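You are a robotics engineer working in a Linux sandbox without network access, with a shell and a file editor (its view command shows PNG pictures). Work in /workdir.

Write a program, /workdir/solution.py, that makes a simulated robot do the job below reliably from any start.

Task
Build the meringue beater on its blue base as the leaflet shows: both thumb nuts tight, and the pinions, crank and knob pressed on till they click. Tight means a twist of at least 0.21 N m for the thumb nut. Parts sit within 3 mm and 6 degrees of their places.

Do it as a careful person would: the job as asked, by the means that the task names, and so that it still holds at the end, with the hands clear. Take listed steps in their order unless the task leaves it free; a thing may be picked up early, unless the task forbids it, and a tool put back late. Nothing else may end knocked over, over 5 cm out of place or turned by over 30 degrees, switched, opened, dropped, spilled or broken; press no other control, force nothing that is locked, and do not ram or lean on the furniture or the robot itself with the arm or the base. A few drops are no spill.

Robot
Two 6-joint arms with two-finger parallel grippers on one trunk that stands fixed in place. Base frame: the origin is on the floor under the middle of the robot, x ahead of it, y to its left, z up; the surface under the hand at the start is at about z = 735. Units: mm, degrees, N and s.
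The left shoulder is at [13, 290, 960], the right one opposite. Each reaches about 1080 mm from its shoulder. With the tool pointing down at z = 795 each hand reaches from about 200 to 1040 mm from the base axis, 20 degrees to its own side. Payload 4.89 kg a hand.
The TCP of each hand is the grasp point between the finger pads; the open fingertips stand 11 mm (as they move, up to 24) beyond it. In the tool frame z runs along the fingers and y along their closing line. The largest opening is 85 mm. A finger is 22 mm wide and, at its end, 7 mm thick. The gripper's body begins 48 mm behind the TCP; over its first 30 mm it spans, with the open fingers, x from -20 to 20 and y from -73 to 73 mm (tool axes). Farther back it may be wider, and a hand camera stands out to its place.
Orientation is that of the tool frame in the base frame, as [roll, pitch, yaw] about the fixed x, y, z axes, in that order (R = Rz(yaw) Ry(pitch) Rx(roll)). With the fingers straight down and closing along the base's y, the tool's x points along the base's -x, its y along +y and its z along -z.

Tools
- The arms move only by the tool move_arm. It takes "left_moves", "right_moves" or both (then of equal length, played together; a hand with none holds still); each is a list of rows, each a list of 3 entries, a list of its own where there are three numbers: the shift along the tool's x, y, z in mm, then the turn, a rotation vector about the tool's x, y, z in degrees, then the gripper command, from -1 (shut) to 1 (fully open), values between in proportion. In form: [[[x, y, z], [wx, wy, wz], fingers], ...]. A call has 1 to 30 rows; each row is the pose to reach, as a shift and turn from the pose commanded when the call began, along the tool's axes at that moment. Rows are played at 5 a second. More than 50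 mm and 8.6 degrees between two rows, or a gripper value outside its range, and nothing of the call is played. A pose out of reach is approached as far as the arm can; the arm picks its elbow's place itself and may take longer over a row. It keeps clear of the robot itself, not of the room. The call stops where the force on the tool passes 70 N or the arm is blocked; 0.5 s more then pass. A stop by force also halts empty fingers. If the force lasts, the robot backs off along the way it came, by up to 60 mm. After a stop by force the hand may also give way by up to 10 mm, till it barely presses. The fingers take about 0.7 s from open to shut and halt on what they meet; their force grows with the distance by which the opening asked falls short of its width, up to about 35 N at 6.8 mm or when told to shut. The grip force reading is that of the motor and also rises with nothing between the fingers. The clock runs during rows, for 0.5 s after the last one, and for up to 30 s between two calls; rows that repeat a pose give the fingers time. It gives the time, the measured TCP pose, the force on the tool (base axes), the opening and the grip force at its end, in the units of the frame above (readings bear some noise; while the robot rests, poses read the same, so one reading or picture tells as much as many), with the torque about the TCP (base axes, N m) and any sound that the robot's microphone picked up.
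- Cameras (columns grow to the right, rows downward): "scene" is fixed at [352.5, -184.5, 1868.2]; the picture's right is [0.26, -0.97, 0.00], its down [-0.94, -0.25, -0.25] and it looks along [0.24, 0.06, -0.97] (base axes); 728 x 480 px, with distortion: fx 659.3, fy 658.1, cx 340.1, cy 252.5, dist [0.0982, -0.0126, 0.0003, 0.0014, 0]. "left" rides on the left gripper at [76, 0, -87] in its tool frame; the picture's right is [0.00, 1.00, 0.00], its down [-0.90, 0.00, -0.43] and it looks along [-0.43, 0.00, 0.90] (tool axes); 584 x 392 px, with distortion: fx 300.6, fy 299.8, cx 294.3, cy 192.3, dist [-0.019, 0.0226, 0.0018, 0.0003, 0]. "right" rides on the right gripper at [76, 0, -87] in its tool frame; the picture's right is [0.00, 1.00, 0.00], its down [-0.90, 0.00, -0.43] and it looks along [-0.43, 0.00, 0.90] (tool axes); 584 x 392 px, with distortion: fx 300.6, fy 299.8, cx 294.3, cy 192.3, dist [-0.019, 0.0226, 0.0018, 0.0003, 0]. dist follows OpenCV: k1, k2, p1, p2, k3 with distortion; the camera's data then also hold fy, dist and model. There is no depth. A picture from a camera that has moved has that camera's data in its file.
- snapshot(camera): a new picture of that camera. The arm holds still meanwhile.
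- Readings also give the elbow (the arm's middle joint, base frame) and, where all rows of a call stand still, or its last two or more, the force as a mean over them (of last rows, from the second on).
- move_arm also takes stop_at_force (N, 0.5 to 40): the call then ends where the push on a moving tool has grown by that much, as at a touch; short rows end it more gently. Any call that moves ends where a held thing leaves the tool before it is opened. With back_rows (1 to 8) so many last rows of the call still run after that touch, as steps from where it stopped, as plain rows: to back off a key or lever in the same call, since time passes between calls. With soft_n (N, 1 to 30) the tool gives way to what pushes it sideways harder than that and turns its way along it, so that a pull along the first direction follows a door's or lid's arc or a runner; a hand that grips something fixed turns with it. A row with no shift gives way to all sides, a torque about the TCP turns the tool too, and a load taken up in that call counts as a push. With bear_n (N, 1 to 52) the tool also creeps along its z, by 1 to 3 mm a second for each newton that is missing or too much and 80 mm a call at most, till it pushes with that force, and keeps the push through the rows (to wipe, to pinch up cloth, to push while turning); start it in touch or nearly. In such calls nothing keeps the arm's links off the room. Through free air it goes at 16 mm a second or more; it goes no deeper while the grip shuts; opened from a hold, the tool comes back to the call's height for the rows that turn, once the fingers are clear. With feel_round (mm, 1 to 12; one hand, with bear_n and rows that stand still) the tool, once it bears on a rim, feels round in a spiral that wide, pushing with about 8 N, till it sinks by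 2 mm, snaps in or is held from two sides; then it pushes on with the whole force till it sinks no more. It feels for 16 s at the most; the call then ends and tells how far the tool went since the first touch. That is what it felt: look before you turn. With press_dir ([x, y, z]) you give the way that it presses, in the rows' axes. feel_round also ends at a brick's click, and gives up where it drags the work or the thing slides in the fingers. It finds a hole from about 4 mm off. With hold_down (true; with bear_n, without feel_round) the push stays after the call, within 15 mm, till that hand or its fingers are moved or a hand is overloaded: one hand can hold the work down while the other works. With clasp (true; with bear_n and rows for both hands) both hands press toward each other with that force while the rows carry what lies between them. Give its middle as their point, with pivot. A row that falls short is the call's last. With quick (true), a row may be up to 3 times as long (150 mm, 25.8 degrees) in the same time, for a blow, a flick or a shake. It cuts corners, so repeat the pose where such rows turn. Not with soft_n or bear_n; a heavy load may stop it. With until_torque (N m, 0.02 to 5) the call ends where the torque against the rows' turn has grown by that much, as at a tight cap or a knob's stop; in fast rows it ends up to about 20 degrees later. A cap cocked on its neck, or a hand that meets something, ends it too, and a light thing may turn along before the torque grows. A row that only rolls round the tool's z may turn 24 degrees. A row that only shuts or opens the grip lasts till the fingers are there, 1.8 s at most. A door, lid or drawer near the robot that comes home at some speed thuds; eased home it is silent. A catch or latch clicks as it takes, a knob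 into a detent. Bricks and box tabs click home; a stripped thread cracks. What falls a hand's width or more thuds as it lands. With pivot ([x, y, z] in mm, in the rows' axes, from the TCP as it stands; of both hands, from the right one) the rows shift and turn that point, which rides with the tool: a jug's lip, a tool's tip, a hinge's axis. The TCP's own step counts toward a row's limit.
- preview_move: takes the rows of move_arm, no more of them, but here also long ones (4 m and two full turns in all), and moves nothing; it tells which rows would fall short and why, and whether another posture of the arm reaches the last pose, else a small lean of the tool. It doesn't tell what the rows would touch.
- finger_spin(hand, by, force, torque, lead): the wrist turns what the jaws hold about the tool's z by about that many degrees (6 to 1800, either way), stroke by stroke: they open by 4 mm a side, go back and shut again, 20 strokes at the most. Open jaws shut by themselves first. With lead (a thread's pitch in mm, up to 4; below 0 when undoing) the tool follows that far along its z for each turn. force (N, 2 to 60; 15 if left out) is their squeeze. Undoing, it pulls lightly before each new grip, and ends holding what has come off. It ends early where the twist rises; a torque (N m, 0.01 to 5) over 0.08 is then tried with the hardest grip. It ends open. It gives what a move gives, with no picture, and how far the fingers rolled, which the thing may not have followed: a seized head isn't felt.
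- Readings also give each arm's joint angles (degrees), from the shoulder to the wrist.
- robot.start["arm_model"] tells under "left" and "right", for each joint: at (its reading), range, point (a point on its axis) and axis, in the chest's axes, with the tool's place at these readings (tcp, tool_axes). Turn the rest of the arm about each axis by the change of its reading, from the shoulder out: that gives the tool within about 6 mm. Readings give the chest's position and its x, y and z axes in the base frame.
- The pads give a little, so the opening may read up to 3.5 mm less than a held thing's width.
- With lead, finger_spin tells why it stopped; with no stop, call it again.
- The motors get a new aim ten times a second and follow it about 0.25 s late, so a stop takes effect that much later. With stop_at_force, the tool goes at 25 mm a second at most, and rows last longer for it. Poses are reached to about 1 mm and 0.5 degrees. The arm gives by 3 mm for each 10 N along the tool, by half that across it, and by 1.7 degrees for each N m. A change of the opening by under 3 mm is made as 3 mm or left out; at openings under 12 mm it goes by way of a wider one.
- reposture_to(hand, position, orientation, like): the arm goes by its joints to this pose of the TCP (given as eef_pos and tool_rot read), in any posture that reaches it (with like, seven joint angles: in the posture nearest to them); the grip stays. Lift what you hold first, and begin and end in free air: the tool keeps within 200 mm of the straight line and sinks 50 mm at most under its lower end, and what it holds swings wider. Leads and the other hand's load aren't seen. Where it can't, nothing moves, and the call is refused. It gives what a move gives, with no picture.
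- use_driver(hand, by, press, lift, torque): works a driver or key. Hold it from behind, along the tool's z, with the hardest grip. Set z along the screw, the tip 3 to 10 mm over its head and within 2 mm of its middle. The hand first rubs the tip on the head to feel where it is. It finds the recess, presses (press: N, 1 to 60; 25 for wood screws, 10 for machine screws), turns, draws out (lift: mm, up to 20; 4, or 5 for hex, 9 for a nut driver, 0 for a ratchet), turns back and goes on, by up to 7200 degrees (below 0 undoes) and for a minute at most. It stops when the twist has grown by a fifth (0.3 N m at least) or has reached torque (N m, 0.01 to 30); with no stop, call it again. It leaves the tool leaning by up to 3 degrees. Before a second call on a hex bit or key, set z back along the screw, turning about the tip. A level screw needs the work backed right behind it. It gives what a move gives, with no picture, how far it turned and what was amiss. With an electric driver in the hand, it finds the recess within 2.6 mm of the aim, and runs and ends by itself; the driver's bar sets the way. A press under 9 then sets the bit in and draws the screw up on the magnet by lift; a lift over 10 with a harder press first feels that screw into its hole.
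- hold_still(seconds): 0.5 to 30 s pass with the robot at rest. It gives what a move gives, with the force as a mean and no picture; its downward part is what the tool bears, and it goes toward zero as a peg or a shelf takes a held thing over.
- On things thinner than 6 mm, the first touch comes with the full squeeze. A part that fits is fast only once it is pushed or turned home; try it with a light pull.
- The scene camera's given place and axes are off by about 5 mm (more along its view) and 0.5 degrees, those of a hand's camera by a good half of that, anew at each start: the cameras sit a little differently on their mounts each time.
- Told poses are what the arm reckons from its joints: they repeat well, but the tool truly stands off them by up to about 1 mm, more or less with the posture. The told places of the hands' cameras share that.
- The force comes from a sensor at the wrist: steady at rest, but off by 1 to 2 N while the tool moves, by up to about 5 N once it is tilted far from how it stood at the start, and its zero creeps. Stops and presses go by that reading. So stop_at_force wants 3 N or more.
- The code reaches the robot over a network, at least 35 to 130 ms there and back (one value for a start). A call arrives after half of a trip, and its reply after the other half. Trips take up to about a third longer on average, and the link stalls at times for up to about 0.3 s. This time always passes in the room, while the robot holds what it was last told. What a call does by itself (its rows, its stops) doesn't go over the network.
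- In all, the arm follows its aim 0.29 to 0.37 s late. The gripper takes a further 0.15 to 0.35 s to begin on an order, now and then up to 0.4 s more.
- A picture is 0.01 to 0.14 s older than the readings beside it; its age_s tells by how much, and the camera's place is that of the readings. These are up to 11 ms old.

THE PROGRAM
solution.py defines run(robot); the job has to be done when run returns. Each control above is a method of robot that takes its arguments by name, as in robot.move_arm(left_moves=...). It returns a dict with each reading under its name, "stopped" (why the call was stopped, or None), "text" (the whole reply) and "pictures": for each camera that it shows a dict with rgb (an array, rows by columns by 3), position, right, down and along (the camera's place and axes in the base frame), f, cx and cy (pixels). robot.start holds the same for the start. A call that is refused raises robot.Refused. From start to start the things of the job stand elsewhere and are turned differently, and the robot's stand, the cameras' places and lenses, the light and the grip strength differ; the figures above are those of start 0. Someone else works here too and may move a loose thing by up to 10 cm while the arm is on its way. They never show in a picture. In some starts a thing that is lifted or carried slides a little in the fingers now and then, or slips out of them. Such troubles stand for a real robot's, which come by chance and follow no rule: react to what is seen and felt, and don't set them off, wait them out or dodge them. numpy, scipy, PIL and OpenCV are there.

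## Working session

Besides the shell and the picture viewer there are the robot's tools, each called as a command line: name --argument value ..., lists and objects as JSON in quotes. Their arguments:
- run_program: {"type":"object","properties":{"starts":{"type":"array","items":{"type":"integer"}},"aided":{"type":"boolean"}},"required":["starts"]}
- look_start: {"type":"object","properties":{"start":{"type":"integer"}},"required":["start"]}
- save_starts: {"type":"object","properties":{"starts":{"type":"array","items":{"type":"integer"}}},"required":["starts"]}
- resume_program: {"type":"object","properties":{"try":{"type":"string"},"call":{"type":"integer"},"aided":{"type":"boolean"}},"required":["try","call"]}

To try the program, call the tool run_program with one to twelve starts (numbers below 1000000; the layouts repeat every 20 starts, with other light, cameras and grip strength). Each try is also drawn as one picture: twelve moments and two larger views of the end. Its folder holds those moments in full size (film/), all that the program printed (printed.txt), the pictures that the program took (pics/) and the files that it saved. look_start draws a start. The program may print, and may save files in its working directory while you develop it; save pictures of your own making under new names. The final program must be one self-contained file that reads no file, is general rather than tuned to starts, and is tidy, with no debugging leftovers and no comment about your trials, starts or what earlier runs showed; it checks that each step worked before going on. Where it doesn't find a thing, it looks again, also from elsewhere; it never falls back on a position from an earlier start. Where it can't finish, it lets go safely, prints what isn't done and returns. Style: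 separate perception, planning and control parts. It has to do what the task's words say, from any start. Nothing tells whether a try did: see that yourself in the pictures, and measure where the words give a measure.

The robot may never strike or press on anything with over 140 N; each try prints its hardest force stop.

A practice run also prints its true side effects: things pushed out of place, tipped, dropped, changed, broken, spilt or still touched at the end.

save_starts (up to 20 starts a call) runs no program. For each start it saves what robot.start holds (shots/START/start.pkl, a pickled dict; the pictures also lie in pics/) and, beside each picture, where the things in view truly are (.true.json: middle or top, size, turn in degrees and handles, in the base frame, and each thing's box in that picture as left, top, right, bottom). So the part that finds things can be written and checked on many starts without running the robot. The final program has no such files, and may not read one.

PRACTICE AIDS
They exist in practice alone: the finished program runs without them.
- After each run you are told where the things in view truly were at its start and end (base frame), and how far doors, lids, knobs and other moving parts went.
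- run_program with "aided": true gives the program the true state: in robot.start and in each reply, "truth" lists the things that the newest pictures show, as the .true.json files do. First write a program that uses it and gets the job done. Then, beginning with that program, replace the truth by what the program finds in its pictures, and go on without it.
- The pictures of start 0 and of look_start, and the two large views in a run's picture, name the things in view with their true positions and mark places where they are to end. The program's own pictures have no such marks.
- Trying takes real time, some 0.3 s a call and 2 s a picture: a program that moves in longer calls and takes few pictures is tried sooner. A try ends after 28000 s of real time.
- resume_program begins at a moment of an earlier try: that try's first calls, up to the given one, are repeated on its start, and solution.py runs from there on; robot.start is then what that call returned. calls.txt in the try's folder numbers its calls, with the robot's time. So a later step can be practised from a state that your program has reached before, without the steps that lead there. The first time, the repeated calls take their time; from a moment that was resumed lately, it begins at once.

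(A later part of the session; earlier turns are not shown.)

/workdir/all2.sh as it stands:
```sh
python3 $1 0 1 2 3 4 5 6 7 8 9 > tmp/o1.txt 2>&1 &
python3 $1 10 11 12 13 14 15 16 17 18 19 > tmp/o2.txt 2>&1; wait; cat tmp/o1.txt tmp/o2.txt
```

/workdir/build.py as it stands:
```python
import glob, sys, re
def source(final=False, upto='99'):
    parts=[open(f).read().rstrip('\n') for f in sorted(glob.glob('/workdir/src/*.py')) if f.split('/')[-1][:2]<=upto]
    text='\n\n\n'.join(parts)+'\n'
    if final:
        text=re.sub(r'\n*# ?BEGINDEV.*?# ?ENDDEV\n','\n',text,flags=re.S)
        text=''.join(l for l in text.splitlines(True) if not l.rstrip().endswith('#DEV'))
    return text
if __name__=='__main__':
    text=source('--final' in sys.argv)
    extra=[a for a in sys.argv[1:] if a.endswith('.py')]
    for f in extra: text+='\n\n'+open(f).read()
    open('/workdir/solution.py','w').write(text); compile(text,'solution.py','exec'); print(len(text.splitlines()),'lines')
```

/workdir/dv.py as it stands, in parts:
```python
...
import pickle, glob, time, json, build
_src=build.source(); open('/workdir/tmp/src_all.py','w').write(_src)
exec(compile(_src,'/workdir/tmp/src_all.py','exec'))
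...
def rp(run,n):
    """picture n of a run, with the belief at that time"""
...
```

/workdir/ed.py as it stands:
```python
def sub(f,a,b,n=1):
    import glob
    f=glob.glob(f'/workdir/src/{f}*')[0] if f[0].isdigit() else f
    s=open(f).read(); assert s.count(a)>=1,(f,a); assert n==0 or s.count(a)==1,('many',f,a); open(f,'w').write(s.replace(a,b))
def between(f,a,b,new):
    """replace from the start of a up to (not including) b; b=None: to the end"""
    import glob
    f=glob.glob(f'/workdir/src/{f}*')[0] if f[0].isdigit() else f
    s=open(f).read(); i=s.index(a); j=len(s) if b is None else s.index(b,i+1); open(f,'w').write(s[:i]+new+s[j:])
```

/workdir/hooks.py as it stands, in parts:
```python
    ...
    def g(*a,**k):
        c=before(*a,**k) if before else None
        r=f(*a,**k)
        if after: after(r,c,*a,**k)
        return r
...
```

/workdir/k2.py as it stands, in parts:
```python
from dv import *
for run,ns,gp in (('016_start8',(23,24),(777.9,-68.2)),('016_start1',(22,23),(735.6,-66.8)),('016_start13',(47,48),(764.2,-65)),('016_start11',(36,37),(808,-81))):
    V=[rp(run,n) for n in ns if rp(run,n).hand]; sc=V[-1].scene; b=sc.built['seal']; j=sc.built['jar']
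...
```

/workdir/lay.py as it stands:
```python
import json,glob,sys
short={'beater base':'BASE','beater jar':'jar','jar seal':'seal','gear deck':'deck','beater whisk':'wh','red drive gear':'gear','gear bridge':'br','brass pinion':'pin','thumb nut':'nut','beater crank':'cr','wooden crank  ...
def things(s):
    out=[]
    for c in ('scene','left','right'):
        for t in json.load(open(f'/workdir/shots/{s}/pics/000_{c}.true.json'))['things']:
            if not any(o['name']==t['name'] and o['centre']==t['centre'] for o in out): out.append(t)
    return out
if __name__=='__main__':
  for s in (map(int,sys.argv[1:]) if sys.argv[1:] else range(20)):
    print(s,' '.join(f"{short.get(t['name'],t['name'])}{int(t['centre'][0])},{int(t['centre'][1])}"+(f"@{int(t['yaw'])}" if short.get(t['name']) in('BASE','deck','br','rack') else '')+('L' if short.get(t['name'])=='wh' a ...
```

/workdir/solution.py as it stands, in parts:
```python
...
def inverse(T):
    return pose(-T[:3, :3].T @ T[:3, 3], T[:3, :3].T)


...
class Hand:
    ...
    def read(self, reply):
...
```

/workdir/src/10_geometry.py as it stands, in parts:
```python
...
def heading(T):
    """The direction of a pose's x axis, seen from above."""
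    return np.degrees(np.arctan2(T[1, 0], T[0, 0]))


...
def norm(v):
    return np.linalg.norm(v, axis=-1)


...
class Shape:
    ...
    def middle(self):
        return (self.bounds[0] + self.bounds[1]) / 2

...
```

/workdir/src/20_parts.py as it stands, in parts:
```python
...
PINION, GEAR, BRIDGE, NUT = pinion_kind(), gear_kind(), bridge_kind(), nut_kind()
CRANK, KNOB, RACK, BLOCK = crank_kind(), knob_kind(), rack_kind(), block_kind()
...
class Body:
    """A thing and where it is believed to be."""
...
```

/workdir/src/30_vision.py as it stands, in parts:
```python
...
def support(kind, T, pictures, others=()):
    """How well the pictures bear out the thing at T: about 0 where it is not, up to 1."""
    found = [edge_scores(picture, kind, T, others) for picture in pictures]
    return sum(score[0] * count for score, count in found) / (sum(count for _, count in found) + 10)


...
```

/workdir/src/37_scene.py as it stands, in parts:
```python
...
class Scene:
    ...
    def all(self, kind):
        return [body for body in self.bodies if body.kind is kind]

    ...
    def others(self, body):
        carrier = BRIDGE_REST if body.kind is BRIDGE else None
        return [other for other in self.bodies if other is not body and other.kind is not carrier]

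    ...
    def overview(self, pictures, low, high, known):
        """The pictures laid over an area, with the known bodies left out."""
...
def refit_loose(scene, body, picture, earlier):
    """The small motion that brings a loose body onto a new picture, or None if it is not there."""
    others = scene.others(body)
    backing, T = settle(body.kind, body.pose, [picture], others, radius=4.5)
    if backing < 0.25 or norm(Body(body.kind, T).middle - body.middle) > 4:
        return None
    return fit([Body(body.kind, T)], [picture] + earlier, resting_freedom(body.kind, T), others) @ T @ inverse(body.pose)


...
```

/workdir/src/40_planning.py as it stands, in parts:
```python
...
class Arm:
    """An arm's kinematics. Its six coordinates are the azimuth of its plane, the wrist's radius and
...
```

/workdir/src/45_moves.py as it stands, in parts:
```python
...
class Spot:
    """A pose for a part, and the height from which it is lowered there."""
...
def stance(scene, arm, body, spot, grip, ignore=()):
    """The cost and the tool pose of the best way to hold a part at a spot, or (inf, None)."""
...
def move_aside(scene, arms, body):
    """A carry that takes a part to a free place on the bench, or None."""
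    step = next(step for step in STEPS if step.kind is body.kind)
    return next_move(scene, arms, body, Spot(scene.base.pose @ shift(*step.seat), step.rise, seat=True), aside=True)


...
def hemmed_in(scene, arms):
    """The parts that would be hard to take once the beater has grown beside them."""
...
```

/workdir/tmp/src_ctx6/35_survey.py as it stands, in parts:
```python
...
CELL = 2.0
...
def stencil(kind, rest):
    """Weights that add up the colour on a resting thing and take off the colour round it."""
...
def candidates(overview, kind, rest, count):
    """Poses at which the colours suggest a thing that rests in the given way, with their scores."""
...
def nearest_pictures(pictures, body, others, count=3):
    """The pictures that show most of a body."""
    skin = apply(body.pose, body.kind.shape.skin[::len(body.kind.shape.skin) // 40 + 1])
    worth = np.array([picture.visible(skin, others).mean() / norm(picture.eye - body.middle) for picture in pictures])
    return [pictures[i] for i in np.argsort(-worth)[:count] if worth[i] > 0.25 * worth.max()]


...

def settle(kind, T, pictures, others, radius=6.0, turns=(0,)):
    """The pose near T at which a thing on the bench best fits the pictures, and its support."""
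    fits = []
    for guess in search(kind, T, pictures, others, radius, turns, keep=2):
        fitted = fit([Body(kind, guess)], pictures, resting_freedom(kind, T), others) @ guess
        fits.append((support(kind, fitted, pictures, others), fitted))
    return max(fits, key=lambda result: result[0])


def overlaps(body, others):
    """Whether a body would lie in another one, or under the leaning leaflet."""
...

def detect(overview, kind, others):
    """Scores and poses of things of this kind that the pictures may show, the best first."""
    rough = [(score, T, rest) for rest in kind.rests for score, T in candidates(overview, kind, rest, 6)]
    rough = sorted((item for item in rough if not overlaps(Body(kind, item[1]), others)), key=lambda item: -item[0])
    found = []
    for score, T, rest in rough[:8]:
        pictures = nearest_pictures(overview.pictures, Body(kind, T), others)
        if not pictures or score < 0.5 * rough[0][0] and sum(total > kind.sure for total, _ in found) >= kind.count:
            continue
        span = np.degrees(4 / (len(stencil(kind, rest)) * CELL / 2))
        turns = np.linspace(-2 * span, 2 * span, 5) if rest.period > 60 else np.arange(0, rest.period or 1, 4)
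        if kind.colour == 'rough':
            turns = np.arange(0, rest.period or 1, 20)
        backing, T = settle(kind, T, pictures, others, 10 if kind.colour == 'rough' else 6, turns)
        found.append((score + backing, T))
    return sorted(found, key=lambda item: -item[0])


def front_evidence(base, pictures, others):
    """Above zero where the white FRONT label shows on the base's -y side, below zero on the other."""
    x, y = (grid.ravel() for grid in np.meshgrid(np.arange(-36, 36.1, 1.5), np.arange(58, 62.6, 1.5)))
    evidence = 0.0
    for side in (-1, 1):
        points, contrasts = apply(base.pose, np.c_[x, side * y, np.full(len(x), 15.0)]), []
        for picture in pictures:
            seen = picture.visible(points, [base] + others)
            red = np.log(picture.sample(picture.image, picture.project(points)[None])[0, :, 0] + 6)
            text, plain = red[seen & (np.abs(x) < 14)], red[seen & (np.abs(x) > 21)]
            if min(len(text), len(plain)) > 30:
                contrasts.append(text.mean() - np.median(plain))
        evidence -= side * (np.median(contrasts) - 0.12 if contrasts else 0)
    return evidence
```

```bash
cd /workdir && grep -h "detect gear" runs/01[46]_start{0,3,8,11,13}/log.txt 2>/dev/null | cut -c1-110; cat > /tmp/e.py <<'E'
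import sys; sys.path.insert(0,'/workdir')
from ed import *
sub('35','''def settle(kind, T, pictures, others, radius=6.0, turns=(0,)):''','''def settle(kind, T, pictures, others, radius=6.0, turns=(0,), spins=(0,)):''')
sub('35','''radius, turns, keep=2)''','''radius, turns, spins, keep=2)''')
between('35','def detect(','def front_evidence','''def doubts(kind, rest):
    """How far off its colours may place a resting thing: a radius, level turns, and spins about its axis."""
    if kind.colour == 'rough':
        return 10, np.arange(0, rest.period or 1, 20), (0,)
    if rest.period <= 60:
        return 6, np.arange(0, rest.period or 1, 4), (0,)
    if kind is GEAR:
        return 8, np.arange(-40, 41, 8), np.arange(0, 60, 4)
    span = np.degrees(16 / (len(stencil(kind, rest)) * CELL))
    return 6, np.linspace(-span, span, 5), (0,)


def detect(overview, kind, others):
    """Scores and poses of things of this kind that the pictures may show, the best first."""
    rough = [(score, T, rest) for rest in kind.rests for score, T in candidates(overview, kind, rest, 6)]
    rough = sorted((item for item in rough if not overlaps(Body(kind, item[1]), others)), key=lambda item: -item[0])
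    found = []
    for score, T, rest in rough[:8]:
        pictures = nearest_pictures(overview.pictures, Body(kind, T), others)
        if not pictures or score < 0.5 * rough[0][0] and sum(total > kind.sure for total, _ in found) >= kind.count:
            continue
        backing, T = settle(kind, T, pictures, others, *doubts(kind, rest))
        found.append((score + backing, T))
    return sorted(found, key=lambda item: -item[0])


''')
E
python3 /tmp/e.py; cat > k3.py <<'E'
from dv import *
for ns in ((61,62),(63,64),(65,66),(67,68),(90,91)):
    V=[rp('016_start1',n) for n in ns]; sc=V[-1].scene; g=sc.all(GEAR)[0]; others=sc.others(g); t=time.time()
    ov=sc.overview(V,g.middle[:2]-150,g.middle[:2]+150,others)
    rough=sorted([(round(s,2),GEAR.rests.index(r),Body(GEAR,T).middle[:2].round(),round(heading(T))) for r in GEAR.rests for s,T in candidates(ov,GEAR,r,6)],key=lambda x:-x[0])[:6]; print(rough)
    r=detect(ov,GEAR,others); print(round(time.time()-t,1),[(round(s,2),round(support(GEAR,T,V,others),2),Body(GEAR,T).middle.round(),T[:3,2].round(2)) for s,T in r[:3]])
E
python3 k3.py
```

```text
  18.6    p5 detect gear 0.99/0.16@526,-447
 746.4    p88 detect gear 1.07/0.33@525,-447
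  19.2    p5 detect gear 0.63/0.18@451,-176 0.31/0.06@429,-174
 461.0    p57 detect gear 1.10/0.35@452,-176
  20.1    p5 detect gear 0.95/0.19@614,-120 0.73/0.01@612,-117 0.71/0.01@614,-123
 574.5    p63 detect gear 1.09/0.35@614,-120 0.78/0.14@612,-118 0.73/0.09@617,-122
  19.4    p5 detect gear 0.95/0.16@637,-1
  22.1    p5 detect gear 0.95/0.17@636,-1 0.72/0.02@635,-2 0.71/0.02@642,2
  17.8    p5 detect gear 0.96/0.16@747,-485
  19.1    p5 detect gear 0.97/0.20@747,-486 0.72/0.03@752,-485 0.70/0.02@757,-493
[(0.76, 1, array([ 637., -207.]), 155), (0.76, 1, array([ 645., -211.]), -14), (0.74, 2, array([ 637., -207.]), -27), (0.73, 2, array([ 647., -213.]), 164), (0.62, 0, array([ 635., -210.]), 0), (0.55, 2, array([ 627., -215.]), 11)]
9.6 [(np.float64(1.0), np.float64(0.24), array([ 641., -211.,  761.]), array([ 0.48, -0.22,  0.85])), (np.float64(0.89), np.float64(0.14), array([ 637., -201.,  755.]), array([-0.68,  0.37, -0.63])), (np.float64(0.83), np.float64(0.07), array([ 640., -212.,  761.]), array([-0.53, -0.  ,  0.85]))]
[(0.84, 1, array([ 640., -212.]), -32), (0.84, 1, array([ 634., -206.]), 137), (0.73, 0, array([ 637., -209.]), 0), (0.73, 2, array([ 634., -206.]), -18), (0.73, 2, array([ 640., -212.]), 145), (0.49, 2, array([ 620., -214.]), 21)]
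9.2 [(np.float64(1.05), np.float64(0.21), array([ 641., -212.,  761.]), array([ 0.48, -0.22,  0.85])), (np.float64(0.89), np.float64(0.05), array([ 641., -207.,  761.]), array([-0.05,  0.52,  0.85])), (np.float64(0.8), np.float64(0.07), array([ 641., -211.,  763.]), array([ 0., -0.,  1.]))]
[(0.81, 1, array([ 633., -207.]), 164), (0.81, 1, array([ 641., -211.]), -23), (0.74, 0, array([ 637., -209.]), 0), (0.67, 2, array([ 635., -207.]), -37), (0.67, 2, array([ 641., -211.]), 164), (0.51, 2, array([ 621., -213.]), 11)]
9.7 [(np.float64(1.08), np.float64(0.28), array([ 642., -212.,  761.]), array([ 0.48, -0.21,  0.85])), (np.float64(0.89), np.float64(0.07), array([ 637., -211.,  761.]), array([-0.49, -0.19,  0.85])), (np.float64(0.85), np.float64(0.11), array([ 640., -211.,  763.]), array([ 0., -0.,  1.]))]
[(0.82, 1, array([ 633., -207.]), 164), (0.81, 1, array([ 641., -211.]), -23), (0.74, 0, array([ 637., -210.]), 0), (0.67, 2, array([ 635., -207.]), -37), (0.67, 2, array([ 641., -211.]), 164), (0.51, 2, array([ 621., -213.]), 11)]
10.0 [(np.float64(1.08), np.float64(0.27), array([ 642., -212.,  761.]), array([ 0.48, -0.21,  0.85])), (np.float64(0.9), np.float64(0.08), array([ 624., -209.,  761.]), array([-0.36,  0.39,  0.85])), (np.float64(0.84), np.float64(0.09), array([ 641., -211.,  763.]), array([-0.,  0.,  1.]))]
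[(0.81, 1, array([ 639., -207.]), 146), (0.81, 1, array([ 647., -213.]), -23), (0.74, 0, array([ 643., -212.]), 0), (0.67, 2, array([ 639., -209.]), -37), (0.67, 2, array([ 647., -213.]), 154), (0.54, 2, array([ 627., -215.]), 11)]
10.3 [(np.float64(1.09), np.float64(0.28), array([ 646., -214.,  761.]), array([ 0.48, -0.21,  0.85])), (np.float64(0.89), np.float64(0.08), array([ 645., -209.,  761.]), array([-0.27,  0.45,  0.85])), (np.float64(0.85), np.float64(0.11), array([ 645., -213.,  763.]), array([0., 0., 1.]))]
```

```bash
cd /workdir && cat > /tmp/e.py <<'E'
import sys; sys.path.insert(0,'/workdir')
from ed import *
sub('37','''    if backing < 0.25 or norm(Body(body.kind, T).middle - body.middle) > 4:
        return None''','''    expected = support(body.kind, body.pose, earlier, others)
    if backing < np.clip(0.55 * expected, 0.15, 0.25) or norm(Body(body.kind, T).middle - body.middle) > 4:
        return None''')
E
python3 /tmp/e.py; cat > k1.py <<'E'
from dv import *
arms=[Arm(1),Arm(-1)]
v=rp('016_start8',8); sc=v.scene
k=sc.all(KNOB)[0]
print('hemmed',[b.kind.name for b in hemmed_in(sc,arms)])
print([(a.side,g.lean,round(stance(sc,a,k,Spot(k.pose),g)[0],1)) for a in arms for g in KNOB.grips if np.isfinite(stance(sc,a,k,Spot(k.pose),g)[0])])
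m=move_aside(sc,arms,k); print(m and (m.cost,m.grip.lean))
E
python3 k1.py; sh all2.sh p1.py
```

```text
hemmed ['knob']
[(-1, 68, np.float64(6.0))]
(np.float64(24.53939549082999), 68)
0 56s  whisk>bench:L30c23 whisk:L30c11 whisk>bench:L87c22 whisk:L30c11 crank>bench:L70c18 knob>bench:L82c20 knob:L40c10
1 59s  whisk>bench:L87c22 whisk:R30c11 crank>bench:R0c28 crank>bench:R70c18 knob>bench:L82c20 knob:R40c10
2 42s  whisk:L15c6 whisk:L15c8 crank>bench:R0c29 crank>bench:R70c19 knob:L40c11
3 29s  crank>bench:R70c19 knob:R40c10
4 28s  crank>bench:L70c25 knob:L40c11
5 37s  whisk>bench:L107c24 whisk:L30c11 pinion:R15c9 crank>bench:R70c18 knob:R40c11
6 49s  crank>bench:R0c28 crank>bench:R70c18 knob:L40c11
7 40s  crank>bench:R0c29 crank>bench:R70c18 knob:L40c10
8 41s  EARLY knob 68c23 whisk>bench:L42c23 whisk:L30c11 crank>bench:R70c19 knob:R40c10
9 26s  whisk:R15c7 crank>bench:R70c20 knob:R40c11
10 50s  pinion:R15c8 crank>bench:R0c28 crank>bench:L70c18 knob>bench:R82c20 knob:L40c10
11 38s  tow[-24.25 -14.  ] (82.0, 0, 42) seal:L15c12 whisk:L15c8 whisk:R30c12 pinion:R30c14 crank>bench:R70c20 knob:L55c13
12 30s  pinion:R15c11 crank>bench:R70c19
13 29s  tow[-44.43 -11.91] (82.0, 0, 42) whisk>bench:L87c26 whisk:L30c11 pinion:L15c8 gear:R15c6 knob:L40c11
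14 46s  whisk>bench:L87c21 whisk:R30c11 crank>bench:R70c19 knob>bench:L105c23 knob:L40c11
15 48s  EARLY knob 55c20 whisk>bench:L42c23 whisk:L30c12 pinion:L15c9 crank>bench:R70c19
16 24s  whisk>bench:L42c23 whisk:L30c11 nut:L15c15 knob:R40c11
17 56s  whisk>bench:L42c23 whisk:L30c11 crank>bench:R22c30 crank>bench:R70c18 knob>bench:L82c21 knob:R40c10
18 33s  tow[-19.32  -5.18] (82.0, 0, 42) whisk:L15c7 crank>bench:R22c31 crank>bench:R70c19 knob:R40c11
19 45s  crank>bench:R0c28 crank>bench:R70c18 knob:R55c19
```

```bash
cd /workdir
python3 build.py hooks.py && python3 -c "import ast;ast.parse(open('solution.py').read())" && du -sh runs && df -h . | tail -1
```

```text
2281 lines
1.2G	runs
/dev/vda        252G  2.7G   79G   4% /
```

run_program --starts '[8,13,1,11]' --aided true

```text
start 8: the program ran to its end; ended at 2657 s after 844 calls; force stops 0; side effects: none; picture: runs/017_start8/film.png
truly, at the start (base frame, mm): beater base middle [820.0, -95.0, 829.0], turned -92.0 degrees; beater jar middle [546.0, 107.0, 791.0], turned 22.0 degrees; jar seal middle [873.0, 111.0, 741.0], turned -91.0 degrees; gear deck middle [890.0, -335.0, 752.0], turned -90.0 degrees; beater whisk middle [877.0, 112.0, 805.0], turned 58.0 degrees; beater whisk middle [769.0, 57.0, 805.0], turned 30.0 degrees; red drive gear middle [613.0, -120.0, 763.0], turned -94.0 degrees; gear bridge middle [778.0, -359.0, 754.0], turned -87.0 degrees; brass pinion middle [741.0, 127.0, 743.0], turned -106.0 degrees; brass pinion middle [928.0, -198.0, 743.0], turned -66.0 degrees; thumb nut middle [622.0, 8.0, 743.0], turned -78.0 degrees; thumb nut middle [695.0, -353.0, 743.0], turned -87.0 degrees; beater crank middle [550.0, -404.0, 744.0], turned 9.0 degrees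; wooden crank knob middle [928.0, -47.0, 746.0], turned 8.0 degrees; bridge rest middle [773.0, -359.0, 743.0], turned -87.0 degrees; gear block middle [687.0, -275.0, 744.0], turned -90.0 degrees
truly, at the end (base frame, mm): beater base middle [820.0, -95.0, 829.0], turned -92.0 degrees; beater jar middle [820.0, -95.0, 806.0], turned 11.0 degrees; jar seal middle [820.0, -95.0, 861.0], turned -144.0 degrees; gear deck middle [821.0, -95.0, 884.0], turned -92.0 degrees; beater whisk middle [808.0, -115.0, 829.0], turned 29.0 degrees; beater whisk middle [809.0, -73.0, 829.0], turned 65.0 degrees; red drive gear middle [841.0, -95.0, 897.0], turned -106.0 degrees; gear bridge middle [832.0, -95.0, 904.0], turned -92.0 degrees; brass pinion middle [810.0, -73.0, 891.0], turned -95.0 degrees; brass pinion middle [808.0, -115.0, 891.0], turned -45.0 degrees; thumb nut middle [823.0, -13.0, 915.0], turned -142.0 degrees; thumb nut middle [818.0, -177.0, 915.0], turned 35.0 degrees; beater crank middle [841.0, -118.0, 924.0], turned -89.0 degrees; wooden crank knob middle [928.0, -47.0, 746.0], turned 8.0 degrees
Trouble: the fingers met something on their way in.
Trouble: the fingers met something on their way in.
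Trouble: the fingers met something on their way in.
Trouble: the fingers met something on their way in.
Trouble: the fingers met something on their way in.
Trouble: the fingers met something on their way in.
Trouble: the fingers met something on their way in.
Trouble: the fingers met something on their way in.
Trouble: the fingers met something on their way in.
Trouble: the fingers met something on their way in.
Trouble: the seal slipped out of the fingers.
Trouble: the crank slipped out of the fingers.
Trouble: the crank slipped out of the fingers.
Trouble: the knob cannot be found or taken.
Trouble: the knob cannot be found or taken.
Trouble: the knob cannot be found or taken.
Trouble: the knob cannot be found or taken.
Trouble: the knob cannot be found or taken.
Trouble: the knob cannot be found or taken.
Trouble: the knob cannot be found or taken.
Trouble: the knob cannot be found or taken.
Trouble: the knob cannot be found or taken.
Trouble: the knob cannot be found or taken.
Gave up: the knob cannot be found or taken.
Not done: knob.
sim 2657s cpu 403s pics 275

start 13: the program ran to its end; ended at 889 s after 413 calls; force stops 0; side effects: none; picture: runs/017_start13/film.png
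truly, at the start (base frame, mm): beater base middle [844.0, -87.0, 829.0], turned 174.0 degrees; beater jar middle [716.0, 113.0, 791.0], turned 116.0 degrees; jar seal middle [895.0, 135.0, 741.0], turned -87.0 degrees; gear deck middle [890.0, -285.0, 752.0], turned -90.0 degrees; beater whisk middle [612.0, 213.0, 805.0], turned 105.0 degrees; beater whisk middle [881.0, 88.0, 752.0], turned -24.0 degrees; red drive gear middle [746.0, -486.0, 763.0], turned 152.0 degrees; gear bridge middle [770.0, -297.0, 754.0], turned -82.0 degrees; brass pinion middle [909.0, 44.0, 743.0], turned 84.0 degrees; brass pinion middle [639.0, -89.0, 743.0], turned -144.0 degrees; thumb nut middle [663.0, -28.0, 743.0], turned -23.0 degrees; thumb nut middle [652.0, -301.0, 743.0], turned 151.0 degrees; beater crank middle [533.0, -125.0, 744.0], turned -104.0 degrees; wooden crank knob middle [714.0, 340.0, 746.0], turned -16.0 degrees; bridge rest middle [765.0, -297.0, 743.0], turned -82.0 degrees; gear block middle [687.0, -225.0, 744.0], turned -90.0 degrees
truly, at the end (base frame, mm): beater base middle [802.0, -92.0, 829.0], turned 179.0 degrees; beater jar middle [803.0, -92.0, 806.0], turned 132.0 degrees; gear deck middle [802.0, -92.0, 884.0], turned 179.0 degrees; beater whisk middle [823.0, -82.0, 829.0], turned 75.0 degrees; beater whisk middle [781.0, -81.0, 829.0], turned 30.0 degrees; red drive gear middle [802.0, -112.0, 897.0], turned 163.0 degrees; gear bridge middle [802.0, -103.0, 904.0], turned 179.0 degrees; brass pinion middle [782.0, -80.0, 891.0], turned 86.0 degrees; brass pinion middle [823.0, -81.0, 891.0], turned -173.0 degrees; thumb nut middle [663.0, -28.0, 743.0], turned -23.0 degrees; thumb nut middle [884.0, -93.0, 922.0], turned 106.0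 degrees; beater crank middle [533.0, -125.0, 744.0], turned -104.0 degrees; wooden crank knob middle [714.0, 340.0, 746.0], turned -16.0 degrees
Trouble: no hand reaches the left thumb nut.
Trouble: no hand reaches the left thumb nut.
Trouble: no hand reaches the left thumb nut.
Trouble: no hand reaches the left thumb nut.
Trouble: no hand reaches the left thumb nut.
Trouble: no hand reaches the left thumb nut.
Trouble: no hand reaches the left thumb nut.
Trouble: no hand reaches the left thumb nut.
Trouble: no hand reaches the left thumb nut.
Trouble: no hand reaches the left thumb nut.
Gave up: no hand reaches the left thumb nut.
Not done: left thumb nut, right thumb nut, crank, knob.
sim 889s cpu 104s pics 110

start 1: the program ran to its end; ended at 1780 s after 719 calls; force stops 0; side effects: none; picture: runs/017_start1/film.png
truly, at the start (base frame, mm): beater base middle [760.0, -109.0, 829.0], turned -90.0 degrees; beater jar middle [588.0, 114.0, 791.0], turned 51.0 degrees; jar seal middle [673.0, 345.0, 741.0], turned 0.0 degrees; gear deck middle [845.0, -336.0, 752.0], turned -87.0 degrees; beater whisk middle [901.0, 261.0, 805.0], turned 164.0 degrees; beater whisk middle [721.0, 367.0, 753.0], turned -66.0 degrees; red drive gear middle [556.0, -163.0, 763.0], turned -175.0 degrees; gear bridge middle [731.0, -340.0, 754.0], turned -90.0 degrees; brass pinion middle [655.0, -335.0, 743.0], turned 164.0 degrees; brass pinion middle [548.0, -66.0, 743.0], turned -99.0 degrees; thumb nut middle [872.0, -55.0, 743.0], turned 76.0 degrees; thumb nut middle [561.0, -284.0, 743.0], turned 29.0 degrees; beater crank middle [487.0, -275.0, 744.0], turned -76.0 degrees; wooden crank knob middle [840.0, 58.0, 746.0], turned 135.0 degrees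; gear block middle [637.0, -275.0, 744.0], turned -90.0 degrees; bridge rest middle [725.0, -340.0, 743.0], turned -90.0 degrees
truly, at the end (base frame, mm): beater base middle [760.0, -109.0, 829.0], turned -90.0 degrees; beater jar middle [760.0, -109.0, 806.0], turned 23.0 degrees; jar seal middle [760.0, -109.0, 861.0], turned -14.0 degrees; gear deck middle [760.0, -109.0, 884.0], turned -90.0 degrees; beater whisk middle [749.0, -89.0, 829.0], turned 170.0 degrees; beater whisk middle [749.0, -130.0, 829.0], turned -88.0 degrees; red drive gear middle [780.0, -109.0, 897.0], turned 144.0 degrees; gear bridge middle [772.0, -109.0, 904.0], turned -89.0 degrees; brass pinion middle [749.0, -130.0, 891.0], turned -55.0 degrees; brass pinion middle [749.0, -89.0, 891.0], turned 150.0 degrees; thumb nut middle [761.0, -191.0, 915.0], turned -38.0 degrees; thumb nut middle [760.0, -27.0, 915.0], turned -5.0 degrees; beater crank middle [771.0, -131.0, 924.0], turned -113.0 degrees; wooden crank knob middle [797.0, -166.0, 768.0], turned 20.0 degrees
Trouble: the crank is not down on its seat.
Trouble: the crank is not down on its seat.
Trouble: the knob is not on the beater.
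Trouble: the knob is not where it was.
Trouble: the knob cannot be found or taken.
Trouble: the knob cannot be found or taken.
Trouble: the knob cannot be found or taken.
Trouble: the knob cannot be found or taken.
Trouble: the knob cannot be found or taken.
Trouble: the knob cannot be found or taken.
Trouble: the knob cannot be found or taken.
Trouble: the knob cannot be found or taken.
Gave up: the knob cannot be found or taken.
Not done: knob.
sim 1780s cpu 175s pics 188

start 11: the program ran to its end; ended at 1413 s after 501 calls; force stops 0; side effects: none; picture: runs/017_start11/film.png
truly, at the start (base frame, mm): beater base middle [878.0, -99.0, 829.0], turned -87.0 degrees; beater jar middle [635.0, -132.0, 791.0], turned -174.0 degrees; jar seal middle [942.0, 101.0, 741.0], turned -171.0 degrees; gear deck middle [942.0, -329.0, 752.0], turned -97.0 degrees; beater whisk middle [787.0, 216.0, 753.0], turned 112.0 degrees; beater whisk middle [798.0, 286.0, 805.0], turned -138.0 degrees; red drive gear middle [637.0, -1.0, 763.0], turned -57.0 degrees; gear bridge middle [831.0, -340.0, 754.0], turned -90.0 degrees; brass pinion middle [639.0, 148.0, 743.0], turned 159.0 degrees; brass pinion middle [993.0, -144.0, 743.0], turned -116.0 degrees; thumb nut middle [763.0, 92.0, 743.0], turned -98.0 degrees; thumb nut middle [690.0, 87.0, 743.0], turned 24.0 degrees; beater crank middle [724.0, -364.0, 744.0], turned -45.0 degrees; wooden crank knob middle [843.0, 61.0, 746.0], turned -91.0 degrees; gear block middle [737.0, -275.0, 744.0], turned -90.0 degrees; bridge rest middle [825.0, -340.0, 743.0], turned -90.0 degrees
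truly, at the end (base frame, mm): beater base middle [850.0, -111.0, 829.0], turned -88.0 degrees; beater jar middle [850.0, -111.0, 806.0], turned -155.0 degrees; jar seal middle [850.0, -111.0, 861.0], turned 154.0 degrees; gear deck middle [851.0, -111.0, 884.0], turned -88.0 degrees; beater whisk middle [840.0, -132.0, 829.0], turned 29.0 degrees; beater whisk middle [838.0, -90.0, 829.0], turned -150.0 degrees; red drive gear middle [870.0, -111.0, 897.0], turned -70.0 degrees; gear bridge middle [862.0, -111.0, 904.0], turned -88.0 degrees; brass pinion middle [839.0, -90.0, 891.0], turned -98.0 degrees; brass pinion middle [840.0, -132.0, 891.0], turned -105.0 degrees; thumb nut middle [853.0, -193.0, 915.0], turned -32.0 degrees; thumb nut middle [847.0, -29.0, 915.0], turned -20.0 degrees; beater crank middle [872.0, -135.0, 924.0], turned -85.0 degrees; wooden crank knob middle [874.0, -160.0, 937.0], turned 141.0 degrees
The beater is built.
sim 1413s cpu 126s pics 118
```

```bash
cd /workdir; for s in 8 13 1 11; do echo "== $s"; grep -E "seated (seal|deck)|hooked|bear 17|feel_round|ANEW" runs/017_start$s/log.txt | grep -v STOP | cut -c1-150; done; echo; sed -n '17,32p' runs/017_start8/log.txt | cut -c1-170
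```

```text
== 8
 618.6    hooked l [774.1 -79.5 884.3] w8.3 F[-0.1 -0.5  0. ] load [820.5 -94.2 125. ] h-77.0 t0.3
 637.5    bear 10 {'feel_round': 3} l [774.5 -80.2 880.6] w8.3 F[-2.2 -0.1  6.5] load [820.9 -95.1 121.6] h-76.7 t1.0 hardest press of base, trunk or 
 643.1   p62 seated seal True [ 1.5 -1.1  1.7] tilt 0.8 yaw 15.2 sup 0.76 col 0.64 | true z 864 tilt 4
 694.2    bear 17 {'rows': 8} r [809.7 -94.9 893. ] w14.4 F[ 0.2 -0.1 16. ] load [821.8 -95.2 132.6] h-91.9 t0.2 
 700.3   p68 seated deck True [ 0.4 -0.   0.7] tilt 0.4 yaw 0.1 sup 0.73 col 0.68 | true z 884 tilt 0
== 13
 386.3    hooked l [760.2 -64.6 884.7] w8.7 F[-0.3 -0.6  0.6] load [801.7 -89.8 124.8] h-76.1 t0.2
 405.2    bear 10 {'feel_round': 3} l [761.7 -64.1 880.3] w8.7 F[ 0.5  0.7 10.9] load [802.5 -90.8 120.7] h-77.4 t1.4 chest axes: [[1.0, 0.0, 0.0003],
 410.5   p46 seated seal True [ 0.4 -0.7  2.4] tilt 1.6 yaw 103.4 sup 0.79 col 0.62 | true z 864 tilt 5
 460.9    bear 17 {'rows': 8} r [802.3 -80.1 892.4] w14.4 F[-1.6 -1.1 14.9] load [802.  -92.2 131.7] h179.0 t0.3 
 466.6   p52 seated deck True [-0.  -0.3  0.2] tilt 0.7 yaw 0.1 sup 0.71 col 0.62 | true z 884 tilt 1
 578.2    bear 10 {'feel_round': 3} l [771.1 -80.  909. ] w8.0 F[0.  0.4 3. ] load [782.6 -81.7  23.8] h-16.5 t0.7 stopped in row 6 (left hand): it sa
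== 1
 189.7    hooked l [734.9 -67.5 884.7] w9.2 F[-0.5  0.6  1.2] load [ 759.8 -109.2  122.9] h-14.6 t0.1
 194.6   p21 seated seal True [ 0.  -0.3  4.4] tilt 1.9 yaw 74.5 sup 0.79 col 0.60 | true z 865 tilt 2
 247.1    bear 10 {'feel_round': 3} r [ 747.9 -109.9  892.1] w14.5 F[0.7 0.  1.5] load [ 759.9 -109.9  131.7] h-89.6 t0.3 stopped in row 6 (right hand
 249.3    bear 17 {'rows': 8} r [ 747.9 -109.9  892.1] w14.5 F[-2.9 -1.3 16.7] load [ 759.9 -109.9  131.8] h-89.6 t0.4 
 255.6   p27 seated deck True [-0.3 -0.6 -0.3] tilt 0.2 yaw -0.0 sup 0.70 col 0.66 | true z 884 tilt 0
1297.9 ANEW crank
1460.5    bear 10 {'feel_round': 3} r [ 774.  -157.   970.3] w24.8 F[-0.5  1.4  1.5] load [ 785.9 -153.1  196.6] h16.4 t0.5 stopped in row 6 (right ha
1475.5    bear 10 {'feel_round': 3} r [ 768.5 -161.1  945.3] w24.8 F[ 0.1 -0.1  0.1] load [ 785.7 -156.3  178.5] h15.8 t0.7 stopped in row 6 (right ha
== 11
 282.1    hooked l [ 806.3 -132.7  882.4] w8.8 F[ 0.  -1.3  1.2] load [ 849.6 -111.1  121.8] h-28.3 t0.2
 287.1   p31 seated seal True [1.4 0.5 4.2] tilt 3.8 yaw 59.3 sup 0.81 col 0.59 | true z 864 tilt 5
 338.6    bear 17 {'rows': 8} r [ 838.8 -111.7  892.5] w14.4 F[-3.2 -0.7 15.7] load [ 851.2 -111.2  131.9] h-88.1 t0.8 
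 344.6   p37 seated deck True [0.5 0.4 0.2] tilt 0.5 yaw 0.0 sup 0.76 col 0.62 | true z 884 tilt 1

  62.4    p7 detect knob 1.08/0.45@929,-47 1.07/0.45@929,-47 0.89/0.35@921,-47
  62.4 front -0.55
  62.4 CARRY knob R lean 68 cost 24 from [928.7 -46.6] to [ 520.  -182.2    8.9] h-90.0 t81.5
  84.2    p9 detect knob 1.13/0.53@929,-47 1.12/0.53@929,-47 0.77/0.22@920,-46
  88.5    p10 refit [-2.5  0.4  0. ] [-0.   0.   6.4] [946.6 -44.5   9.2] h-171.4 t81.5
  93.6 TROUBLE the fingers met something on their way in
  93.6 recover
  97.1 CARRY knob R lean 68 cost 28 from [926.5 -46.7] to [ 520.  -182.2    8.9] h-90.0 t81.5
 119.2    p12 detect knob 1.12/0.51@929,-47 1.04/0.43@929,-46 0.76/0.21@921,-45
 124.1    p13 refit [-0.   0.   0.3] [-0.   0.  -0.1] [946.5 -44.3   9.2] h-171.5 t81.5
 129.2 TROUBLE the fingers met something on their way in
 129.2 recover
 132.4 CARRY knob R lean 68 cost 34 from [928.9 -46.9] to [ 520.  -182.2    8.9] h-90.0 t81.5
 153.6    p15 detect knob 1.05/0.43@929,-47 1.04/0.43@929,-47 0.81/0.26@918,-49
 158.7    p16 refit [-0.   0.1  0.4] [ 0.  -0.  -0.9] [946.6 -43.9   9. ] h-169.9 t81.5
 163.8 TROUBLE the fingers met something on their way in
```

```bash
cd /workdir && awk '/CARRY crank/{f=1} f' runs/017_start1/log.txt | grep -v OFF | head -64 | cut -c1-160; echo; awk '/CARRY nut/{f=1} f' runs/017_start13/log.txt | head -12 | cut -c1-160
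```

```text
1061.0 CARRY crank R lean 0 cost 27 from [ 486.3 -274.5] to [ 513. -117.   10.] h-90.0 t90.0
1080.0    p85 detect crank 1.38/0.57@487,-275 1.09/0.36@496,-272 0.94/0.30@499,-273
1085.0    p86 refit [-0.4  1.8  0. ] [-0.   0.1 -0. ] [ 494.4 -249.9    9.8] h-75.9 t90.0
1092.2   took crank lean 0 r [ 484.8 -251.6  761.6] w17.6 F[ 0.8 -0.4  1.7] load [ 494.  -248.     9.8] h-75.9 t89.9
1100.9    touch short 3.0 r [ 503.  -118.   761.7] w17.6 F[0.  0.4 1.4] load [ 512.9 -116.7    9.9] h-90.2 t89.7
1100.9   let go r [ 503.  -118.   761.7] w17.6 F[0.  0.4 1.4] load [ 512.9 -116.7    9.9] h-90.2 t89.7
1105.7 CARRY crank R lean 70 cost 17 from [ 500. -140.] to [ 500.  -140.     3.7] h180.0 t22.0
1125.1    p89 detect crank 1.42/0.58@499,-142 1.07/0.34@507,-140 0.93/0.29@499,-148
1131.7    p90 refit [-0.  -0.9 -0.3] [-0.   0.   0.1] [ 511.9 -118.7   10. ] h-90.2 t90.0
1138.7   took crank lean 70 r [ 484.4 -119.5  763.3] w19.9 F[-0.5 -0.4  1.1] load [ 511.8 -119.5    9.7] h-90.1 t89.9
1150.2    touch short 3.1 r [ 500.  -146.8  771.1] w19.9 F[ 0.3 -0.6  3.1] load [ 500.  -139.8    3.8] h179.8 t21.8
1150.2   let go r [ 500.  -146.8  771.1] w19.9 F[ 0.3 -0.6  3.1] load [ 500.  -139.8    3.8] h179.8 t21.8
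1155.2 CARRY crank R lean 0 cost 5 from [ 477. -140.] to seat
1164.7    p93 detect crank 1.31/0.48@477,-135 1.20/0.41@477,-135 1.20/0.49@477,-137
1171.3    p94 refit [-1.6 -1.5 -0.1] [-0.   0.  -0.3] [ 500.  -132.6    0.1] h-173.7 t0.0
1178.2   took crank lean 0 r [ 498.1 -135.   762.4] w19.9 F[0.6 0.2 1. ] load [ 498.4 -134.3   -0. ] h-174.0 t0.1
1186.6    p95 track True [ 760.5 -108.7   -1. ] h-89.8 t0.1 host [  0.2  20.  132.2] h90.3 t0.4
1189.0    p96 in hand [-1.1  0.3 -2.7] [0. 0. 0.] sup 0.34
1189.0    p96 track True [ 760.5 -108.5   -1.3] h-89.9 t0.1 host [  1.4  19.5 132.2] h144.1 t0.4
1193.3    touch short 8.1 r [ 780.3 -111.4  939.4] w19.9 F[0.1 0.3 2.5] load [ 779.9 -110.1  179.8] h-89.7 t0.2
1193.3   let go r [ 780.3 -111.4  939.4] w19.9 F[0.1 0.3 2.5] load [ 779.9 -110.1  179.8] h-89.7 t0.2
1198.4   p97 seated crank True [ 0.3  1.6 -0.8] tilt 2.5 yaw -1.3 sup 0.56 col 0.93 | true z 925 tilt 1
1198.4 PRESS crank
1203.2    p98 track True [ 760.7 -109.5   -0.2] h-89.6 t0.0 host [  3.6  19.5 132.2] h150.1 t0.4
1209.4    touch short 5.9 r [ 781.  -109.3  954. ] w0.0 F[ 0.9 -0.1  1.4]
1211.7    HEARD snap
1211.7    bear 20 {'rows': 8} r [ 781.2 -109.3  952.9] w0.0 F[-2.   0.6 19.5] 
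1215.2   p99 seated crank True [-0.4  3.3 -1. ] tilt 0.5 yaw -0.8 sup 0.59 col 0.91 | true z 924 tilt 1
1223.3    p101 track True [ 760.6 -109.2   -0.7] h-89.9 t0.0 
1223.3   p101 seated crank True [ 0.6  3.  -0.9] tilt 0.2 yaw -2.1 sup 0.45 col 0.88 | true z 924 tilt 1
1223.3 TROUBLE the crank is not down on its seat
1223.3 recover
1223.3   p102 seated crank False [ 0.6  3.  -0.9] tilt 0.2 yaw -2.1 sup 0.00 col 0.00 | true z 924 tilt 1
1240.7    p104 track True [ 760.3 -109.1    0.1] h-89.6 t0.0 
1240.7   p104 seated crank True [ 0.1  2.9 -0.6] tilt 1.1 yaw -2.1 sup 0.59 col 0.90 | true z 924 tilt 1
1240.7 PRESS crank
1256.2    p105 track True [ 760.4 -109.7    0. ] h-89.7 t0.1 host [  5.1  18.5 132.2] h-156.0 t0.4
1262.6    touch short 4.5 r [ 780.7 -109.9  952.9] w0.0 F[0.  0.4 2.1]
1264.9    bear 20 {'rows': 8} r [ 780.7 -109.7  952.7] w0.0 F[-2.7 -1.2 20. ] 
1268.5   p106 seated crank True [ 1.2  5.1 -0.5] tilt 1.9 yaw -1.8 sup 0.61 col 0.87 | true z 924 tilt 0
1277.3    p108 track True [ 760.5 -109.3   -0.3] h-89.8 t0.0 
1277.3   p108 seated crank True [ 1.9  4.6 -1.8] tilt 1.5 yaw -2.3 sup 0.39 col 0.88 | true z 924 tilt 0
1277.3 TROUBLE the crank is not down on its seat
1277.3 recover
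1277.3   p109 seated crank False [ 1.9  4.6 -1.8] tilt 1.5 yaw -2.3 sup 0.00 col 0.00 | true z 924 tilt 0
1297.9    p111 track True [ 760.1 -109.1    0.1] h-89.6 t0.1 
1297.9   p111 seated crank True [ 1.1  4.9 -0. ] tilt 1.0 yaw -2.2 sup 0.60 col 0.89 | true z 924 tilt 0
1297.9 ANEW crank
1311.5    p112 track True [ 760.8 -108.9   -0.7] h-89.8 t0.0 host [  2.6  18.4 132.2] h-149.9 t0.4
1318.6   took crank lean 0 r [ 780.5 -108.4  936.7] w19.9 F[0.1 0.2 2.1] load [ 780.5 -108.9  175.2] h-92.0 t1.0
1320.0    touch short 12.9 r [ 779.9 -109.2  944.9] w19.9 F[ 0.1  0.6 -0.4] load [ 780.  -109.4  183.5] h-91.1 t0.4
1320.0    p113 track True [ 760.5 -108.3   -0.8] h-89.8 t0.1 host [  1.7  17.8 132.2] h-143.8 t0.3
1321.6    touch short 9.8 r [ 779.8 -109.3  944.9] w19.9 F[ 0.5  0.6 -0.2] load [ 779.9 -109.4  183.5] h-90.1 t0.3
1323.7    touch short 3.8 r [ 779.5 -109.6  937.1] w19.9 F[0.6 0.3 1.1] load [ 779.7 -109.6  175.7] h-89.5 t0.2
1323.7   let go r [ 779.5 -109.6  937.1] w19.9 F[0.6 0.3 1.1] load [ 779.7 -109.6  175.7] h-89.5 t0.2
1328.6   p114 seated crank True [ 1.8  0.5 -2.5] tilt 0.6 yaw 0.8 sup 0.62 col 0.91 | true z 924 tilt 1
1328.6 PRESS crank
1333.8    p115 track True [ 760.4 -109.4    0. ] h-89.7 t0.1 host [  0.1  18.9 132.2] h-95.8 t0.3
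1339.8    touch short 6.2 r [ 780.6 -110.3  952.8] w0.0 F[0.5 0.2 2.2]
1342.1    bear 20 {'rows': 8} r [ 780.5 -110.2  952.7] w0.0 F[-2.1 -0.8 19.9] 
1345.7   p116 seated crank True [ 0.4 -1.2 -0.5] tilt 2.1 yaw 1.1 sup 0.61 col 0.85 | true z 924 tilt 1
1345.7 CARRY knob L lean 82 cost 20 from [840.3  58. ] to [ 500.  -122.2    8.9] h-90.0 t81.5
1372.3    p118 detect knob 1.22/0.50@841,58 1.21/0.50@841,58 0.77/0.18@836,55
1377.5    p119 refit [-0.1 -0.1  0.4] [-0.  -0.   0.2] [828.   70.8   9.1] h-44.8 t81.5

 821.0 CARRY nut R lean 15 cost 11 from [ 651.7 -300.7] to seat
 833.5    p94 detect nut 1.44/0.71@652,-301 0.46/0.20@520,-169 0.07/0.07@657,-164
 837.2    p95 refit [-0.  0.  0.] [-0.   0.  -0.6] [ 651.9 -300.7    0.1] h-0.3 t0.0
 843.6   took nut lean 15 r [ 649.2 -304.2  763. ] w28.1 F[-0.6 -0.4 -0.1] load [ 651.9 -300.7    0.1] h-0.8 t0.0
 851.3    p96 track True [802.2 -91.7  -0.5] h178.9 t0.0 
 853.4    p97 track True [802.7 -91.8  -0.8] h179.0 t0.0 
 856.7    touch short 11.4 r [879.9 -94.3 942.5] w28.1 F[-3.5 -0.6 -0.3] load [884.1 -93.3 179.6] h-45.9 t0.3
 856.7   let go r [879.9 -94.3 942.5] w28.1 F[-3.5 -0.6 -0.3] load [884.1 -93.3 179.6] h-45.9 t0.3
 861.4   p98 seated left thumb nut True [ 0.  -0.2  7.2] tilt 0.3 yaw 135.2 sup 0.78 col 0.92 | true z 922 tilt 0
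 861.4 SCREW left thumb nut
 861.4 TROUBLE no hand reaches the left thumb nut
 861.4 recover
```

```bash
cd /workdir && awk '$1>1377 && $1<1560' runs/017_start1/log.txt | grep -v "OFF\|STOP" | cut -c1-170 | head -36; echo; head -3 runs/017_start8/calls.txt | cut -c1-200; awk '{print}' runs/017_start8/calls.txt | sed -n '34,44p' | cut -c1-260
```

```text
1377.5    p119 refit [-0.1 -0.1  0.4] [-0.  -0.   0.2] [828.   70.8   9.1] h-44.8 t81.5
1384.3   took knob lean 82 l [845.   54.6 762.3] w24.8 F[ 0.   0.5 -0.1] load [827.8  70.6   9.5] h-44.7 t81.5
1398.0    touch short 3.9 l [ 499.8 -145.5  762.5] w24.8 F[ 0.2  0.3 -0.4] load [ 499.7 -122.2    9.7] h-92.1 t81.3
1398.0   let go l [ 499.8 -145.5  762.5] w24.8 F[ 0.2  0.3 -0.4] load [ 499.7 -122.2    9.7] h-92.1 t81.3
1403.0 CARRY knob R lean 40 cost 10 from [ 500. -140.] to seat
1420.6    p122 detect knob 1.20/0.58@503,-139 1.19/0.58@503,-139 0.73/0.27@503,-147
1430.1    p123 refit [-0. -0.  0.] [-0. -0.  0.] [ 501.9 -121.6    8.9] h-86.1 t81.5
1437.0   took knob lean 40 r [ 504.2 -158.1  762.1] w24.8 F[ 0.6 -0.7  1.4] load [ 501.9 -121.6    9. ] h-86.1 t81.5
1446.0    p124 track True [ 761.5 -108.4   -1. ] h-89.5 t0.0 host [  0.6  19.8 174.7] h2.4 t2.2
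1448.2    p125 track True [ 761.6 -108.5   -0.7] h-89.4 t0.0 host [  0.4  20.3 174.2] h3.1 t2.3
1451.2    touch short 20.6 r [ 773.  -160.4  975.7] w24.8 F[-0.1  1.2  0.9] load [ 785.1 -156.8  202. ] h15.8 t0.4
1453.1    bear 10 {} r [ 773.3 -160.5  975.3] w24.8 F[ 0.2 -1.4  9.2] load [ 785.4 -157.   201.6] h15.7 t0.3 
1460.5    bear 10 {'feel_round': 3} r [ 774.  -157.   970.3] w24.8 F[-0.5  1.4  1.5] load [ 785.9 -153.1  196.6] h16.4 t0.5 stopped in row 6 (right hand): it sank and bea
1463.3    p126 in hand [-0.8 -0.2  0.4] [ 0. 25. -0.] sup 0.67
1463.3    p126 track True [ 761.7 -108.8   -0.9] h-89.4 t0.0 host [  0.8  20.  174.1] h2.8 t2.4
1466.8    touch short 20.5 r [ 765.7 -161.7  968.1] w24.8 F[-0.3 -0.3  0.5] load [ 783.5 -157.   201.6] h15.3 t0.2
1468.8    bear 10 {} r [ 766.4 -161.7  966.5] w24.8 F[ 0.6 -0.8 10.1] load [ 784.5 -157.   200.2] h15.3 t0.8 
1475.5    bear 10 {'feel_round': 3} r [ 768.5 -161.1  945.3] w24.8 F[ 0.1 -0.1  0.1] load [ 785.7 -156.3  178.5] h15.8 t0.7 stopped in row 6 (right hand): it sank and bea
1475.5   let go r [ 768.5 -161.1  945.3] w24.8 F[ 0.1 -0.1  0.1] load [ 785.7 -156.3  178.5] h15.8 t0.7
1480.5   p127 seated knob True [ 1.6  3.1 -6.3] tilt 1.2 yaw 48.2 sup 0.22 col 1.00 | true z 768 tilt 152
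1490.6    p129 track True [ 760.6 -109.3   -0.4] h-89.9 t0.0 
1490.6   p129 seated knob False [ 1.6  3.  -6.3] tilt 1.2 yaw 48.2 sup 0.06 col 1.00 | true z 768 tilt 152
1490.6 TROUBLE the knob is not on the beater
1490.6 recover
1503.1    p131 detect knob 0.58/0.30@898,-53 0.56/0.21@890,-89 0.56/0.21@890,-89
1516.0    p133 detect knob 0.32/0.21@765,-234 0.30/0.18@765,-234 0.27/0.15@781,-225
1516.0 TROUBLE the knob is not where it was
1516.0 recover
1530.9 mount left [ 76.2  -0.8 -83.8] 0.98
1546.0 mount right [ 74.1  -3.1 -86.4] 0.9
1546.0    p139 detect knob 0.50/0.08@824,225 0.49/0.08@812,219 0.49/0.07@810,214
1546.0 TROUBLE the knob cannot be found or taken
1546.0 recover

1 2.8 s move_arm
2 4.9 s move_arm
3 5.0 s snapshot
34 112.2 s snapshot
35 119.2 s move_arm
36 119.2 s snapshot
37 121.9 s move_arm
38 124.1 s move_arm
39 124.2 s snapshot
40 126.8 s move_arm
41 129.2 s move_arm
42 130.7 s move_arm
43 132.4 s move_arm
44 144.8 s move_arm
```

```bash
cd /workdir && grep -B7 -A1 "slipped" runs/017_start8/log.txt | grep -v OFF | cut -c1-170; grep -E "force stops|hardest" runs/017_start8/printed.txt | head
```

```text
 511.4    touch short 2.5 l [536.5 178.2 770.8] w7.6 F[ 1.8  0.3 -0.8] load [541.   30.   13.4] h89.7 t86.9
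 511.4   let go l [536.5 178.2 770.8] w7.6 F[ 1.8  0.3 -0.8] load [541.   30.   13.4] h89.7 t86.9
 516.6 CARRY seal L lean 0 cost 11 from [873.  110.8] to seat
 530.2    p49 detect seal 1.87/0.89@873,110
 534.6    p50 refit [-0.  -0.2 -0.2] [ 0.1 -0.1 -1.9] [872.7 110.5  -0.1] h-0.5 t0.0
 541.4   took seal lean 0 l [921.6 108.1 762.1] w9.4 F[-0.4  0.6 -0.2] load [872.6 110.2  -0.3] h-2.5 t0.1
 545.7    STOP stopped in row 7 (left hand): the held thing left the tool; the commanded pose is now the measured one 
 545.7 TROUBLE the seal slipped out of the fingers
 545.7 recover
--
1498.0   p124 seated right thumb nut True [-0.1 -1.   1. ] tilt 0.9 yaw -134.9 sup 0.68 col 0.56 | true z 915 tilt 0
1498.0 CARRY crank R lean 70 cost 19 from [ 551.7 -404.1] to [ 560.  -160.     3.7] h90.0 t22.0
1516.1    p126 detect crank 1.23/0.49@551,-404 1.15/0.49@551,-404 0.90/0.27@549,-396
1524.2    p127 refit [ 0.5 -0.   0.3] [ 0. -0. -0.] [ 525.9 -395.1   10.5] h8.5 t90.0
1531.2   took crank lean 70 r [ 531.9 -422.6  764. ] w20.2 F[2.2 0.1 2.4] load [ 526.4 -395.1   10.7] h8.5 t90.1
1535.7    HEARD thud, thud
1535.7    STOP stopped in row 9 (right hand): the held thing left the tool; the commanded pose is now the measured one 
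1535.7 TROUBLE the crank slipped out of the fingers
1535.7 recover
--
1609.5   let go r [551.7   0.2 772.6] w20.2 F[3.2 1.2 1.6] load [560.1   0.1   4. ] h-90.0 t21.7
1614.7 CARRY crank R lean 0 cost 6 from [560. -23.] to seat
1624.0    p139 detect crank 1.42/0.60@562,-23 1.21/0.44@562,-22 0.96/0.24@569,-21
1628.8    p140 refit [0.4 0.6 0.1] [-0.   0.1 -1.9] [562.7   0.3  -0. ] h-92.4 t0.0
1635.8   took crank lean 0 r [563.5   1.3 761.8] w20.2 F[0.4 0.6 1. ] load [563.8   0.9   0. ] h-94.3 t0.1
1640.2    HEARD thud
1640.2    STOP stopped in row 7 (right hand): the held thing left the tool; the commanded pose is now the measured one 
1640.2 TROUBLE the crank slipped out of the fingers
1640.2 recover
```

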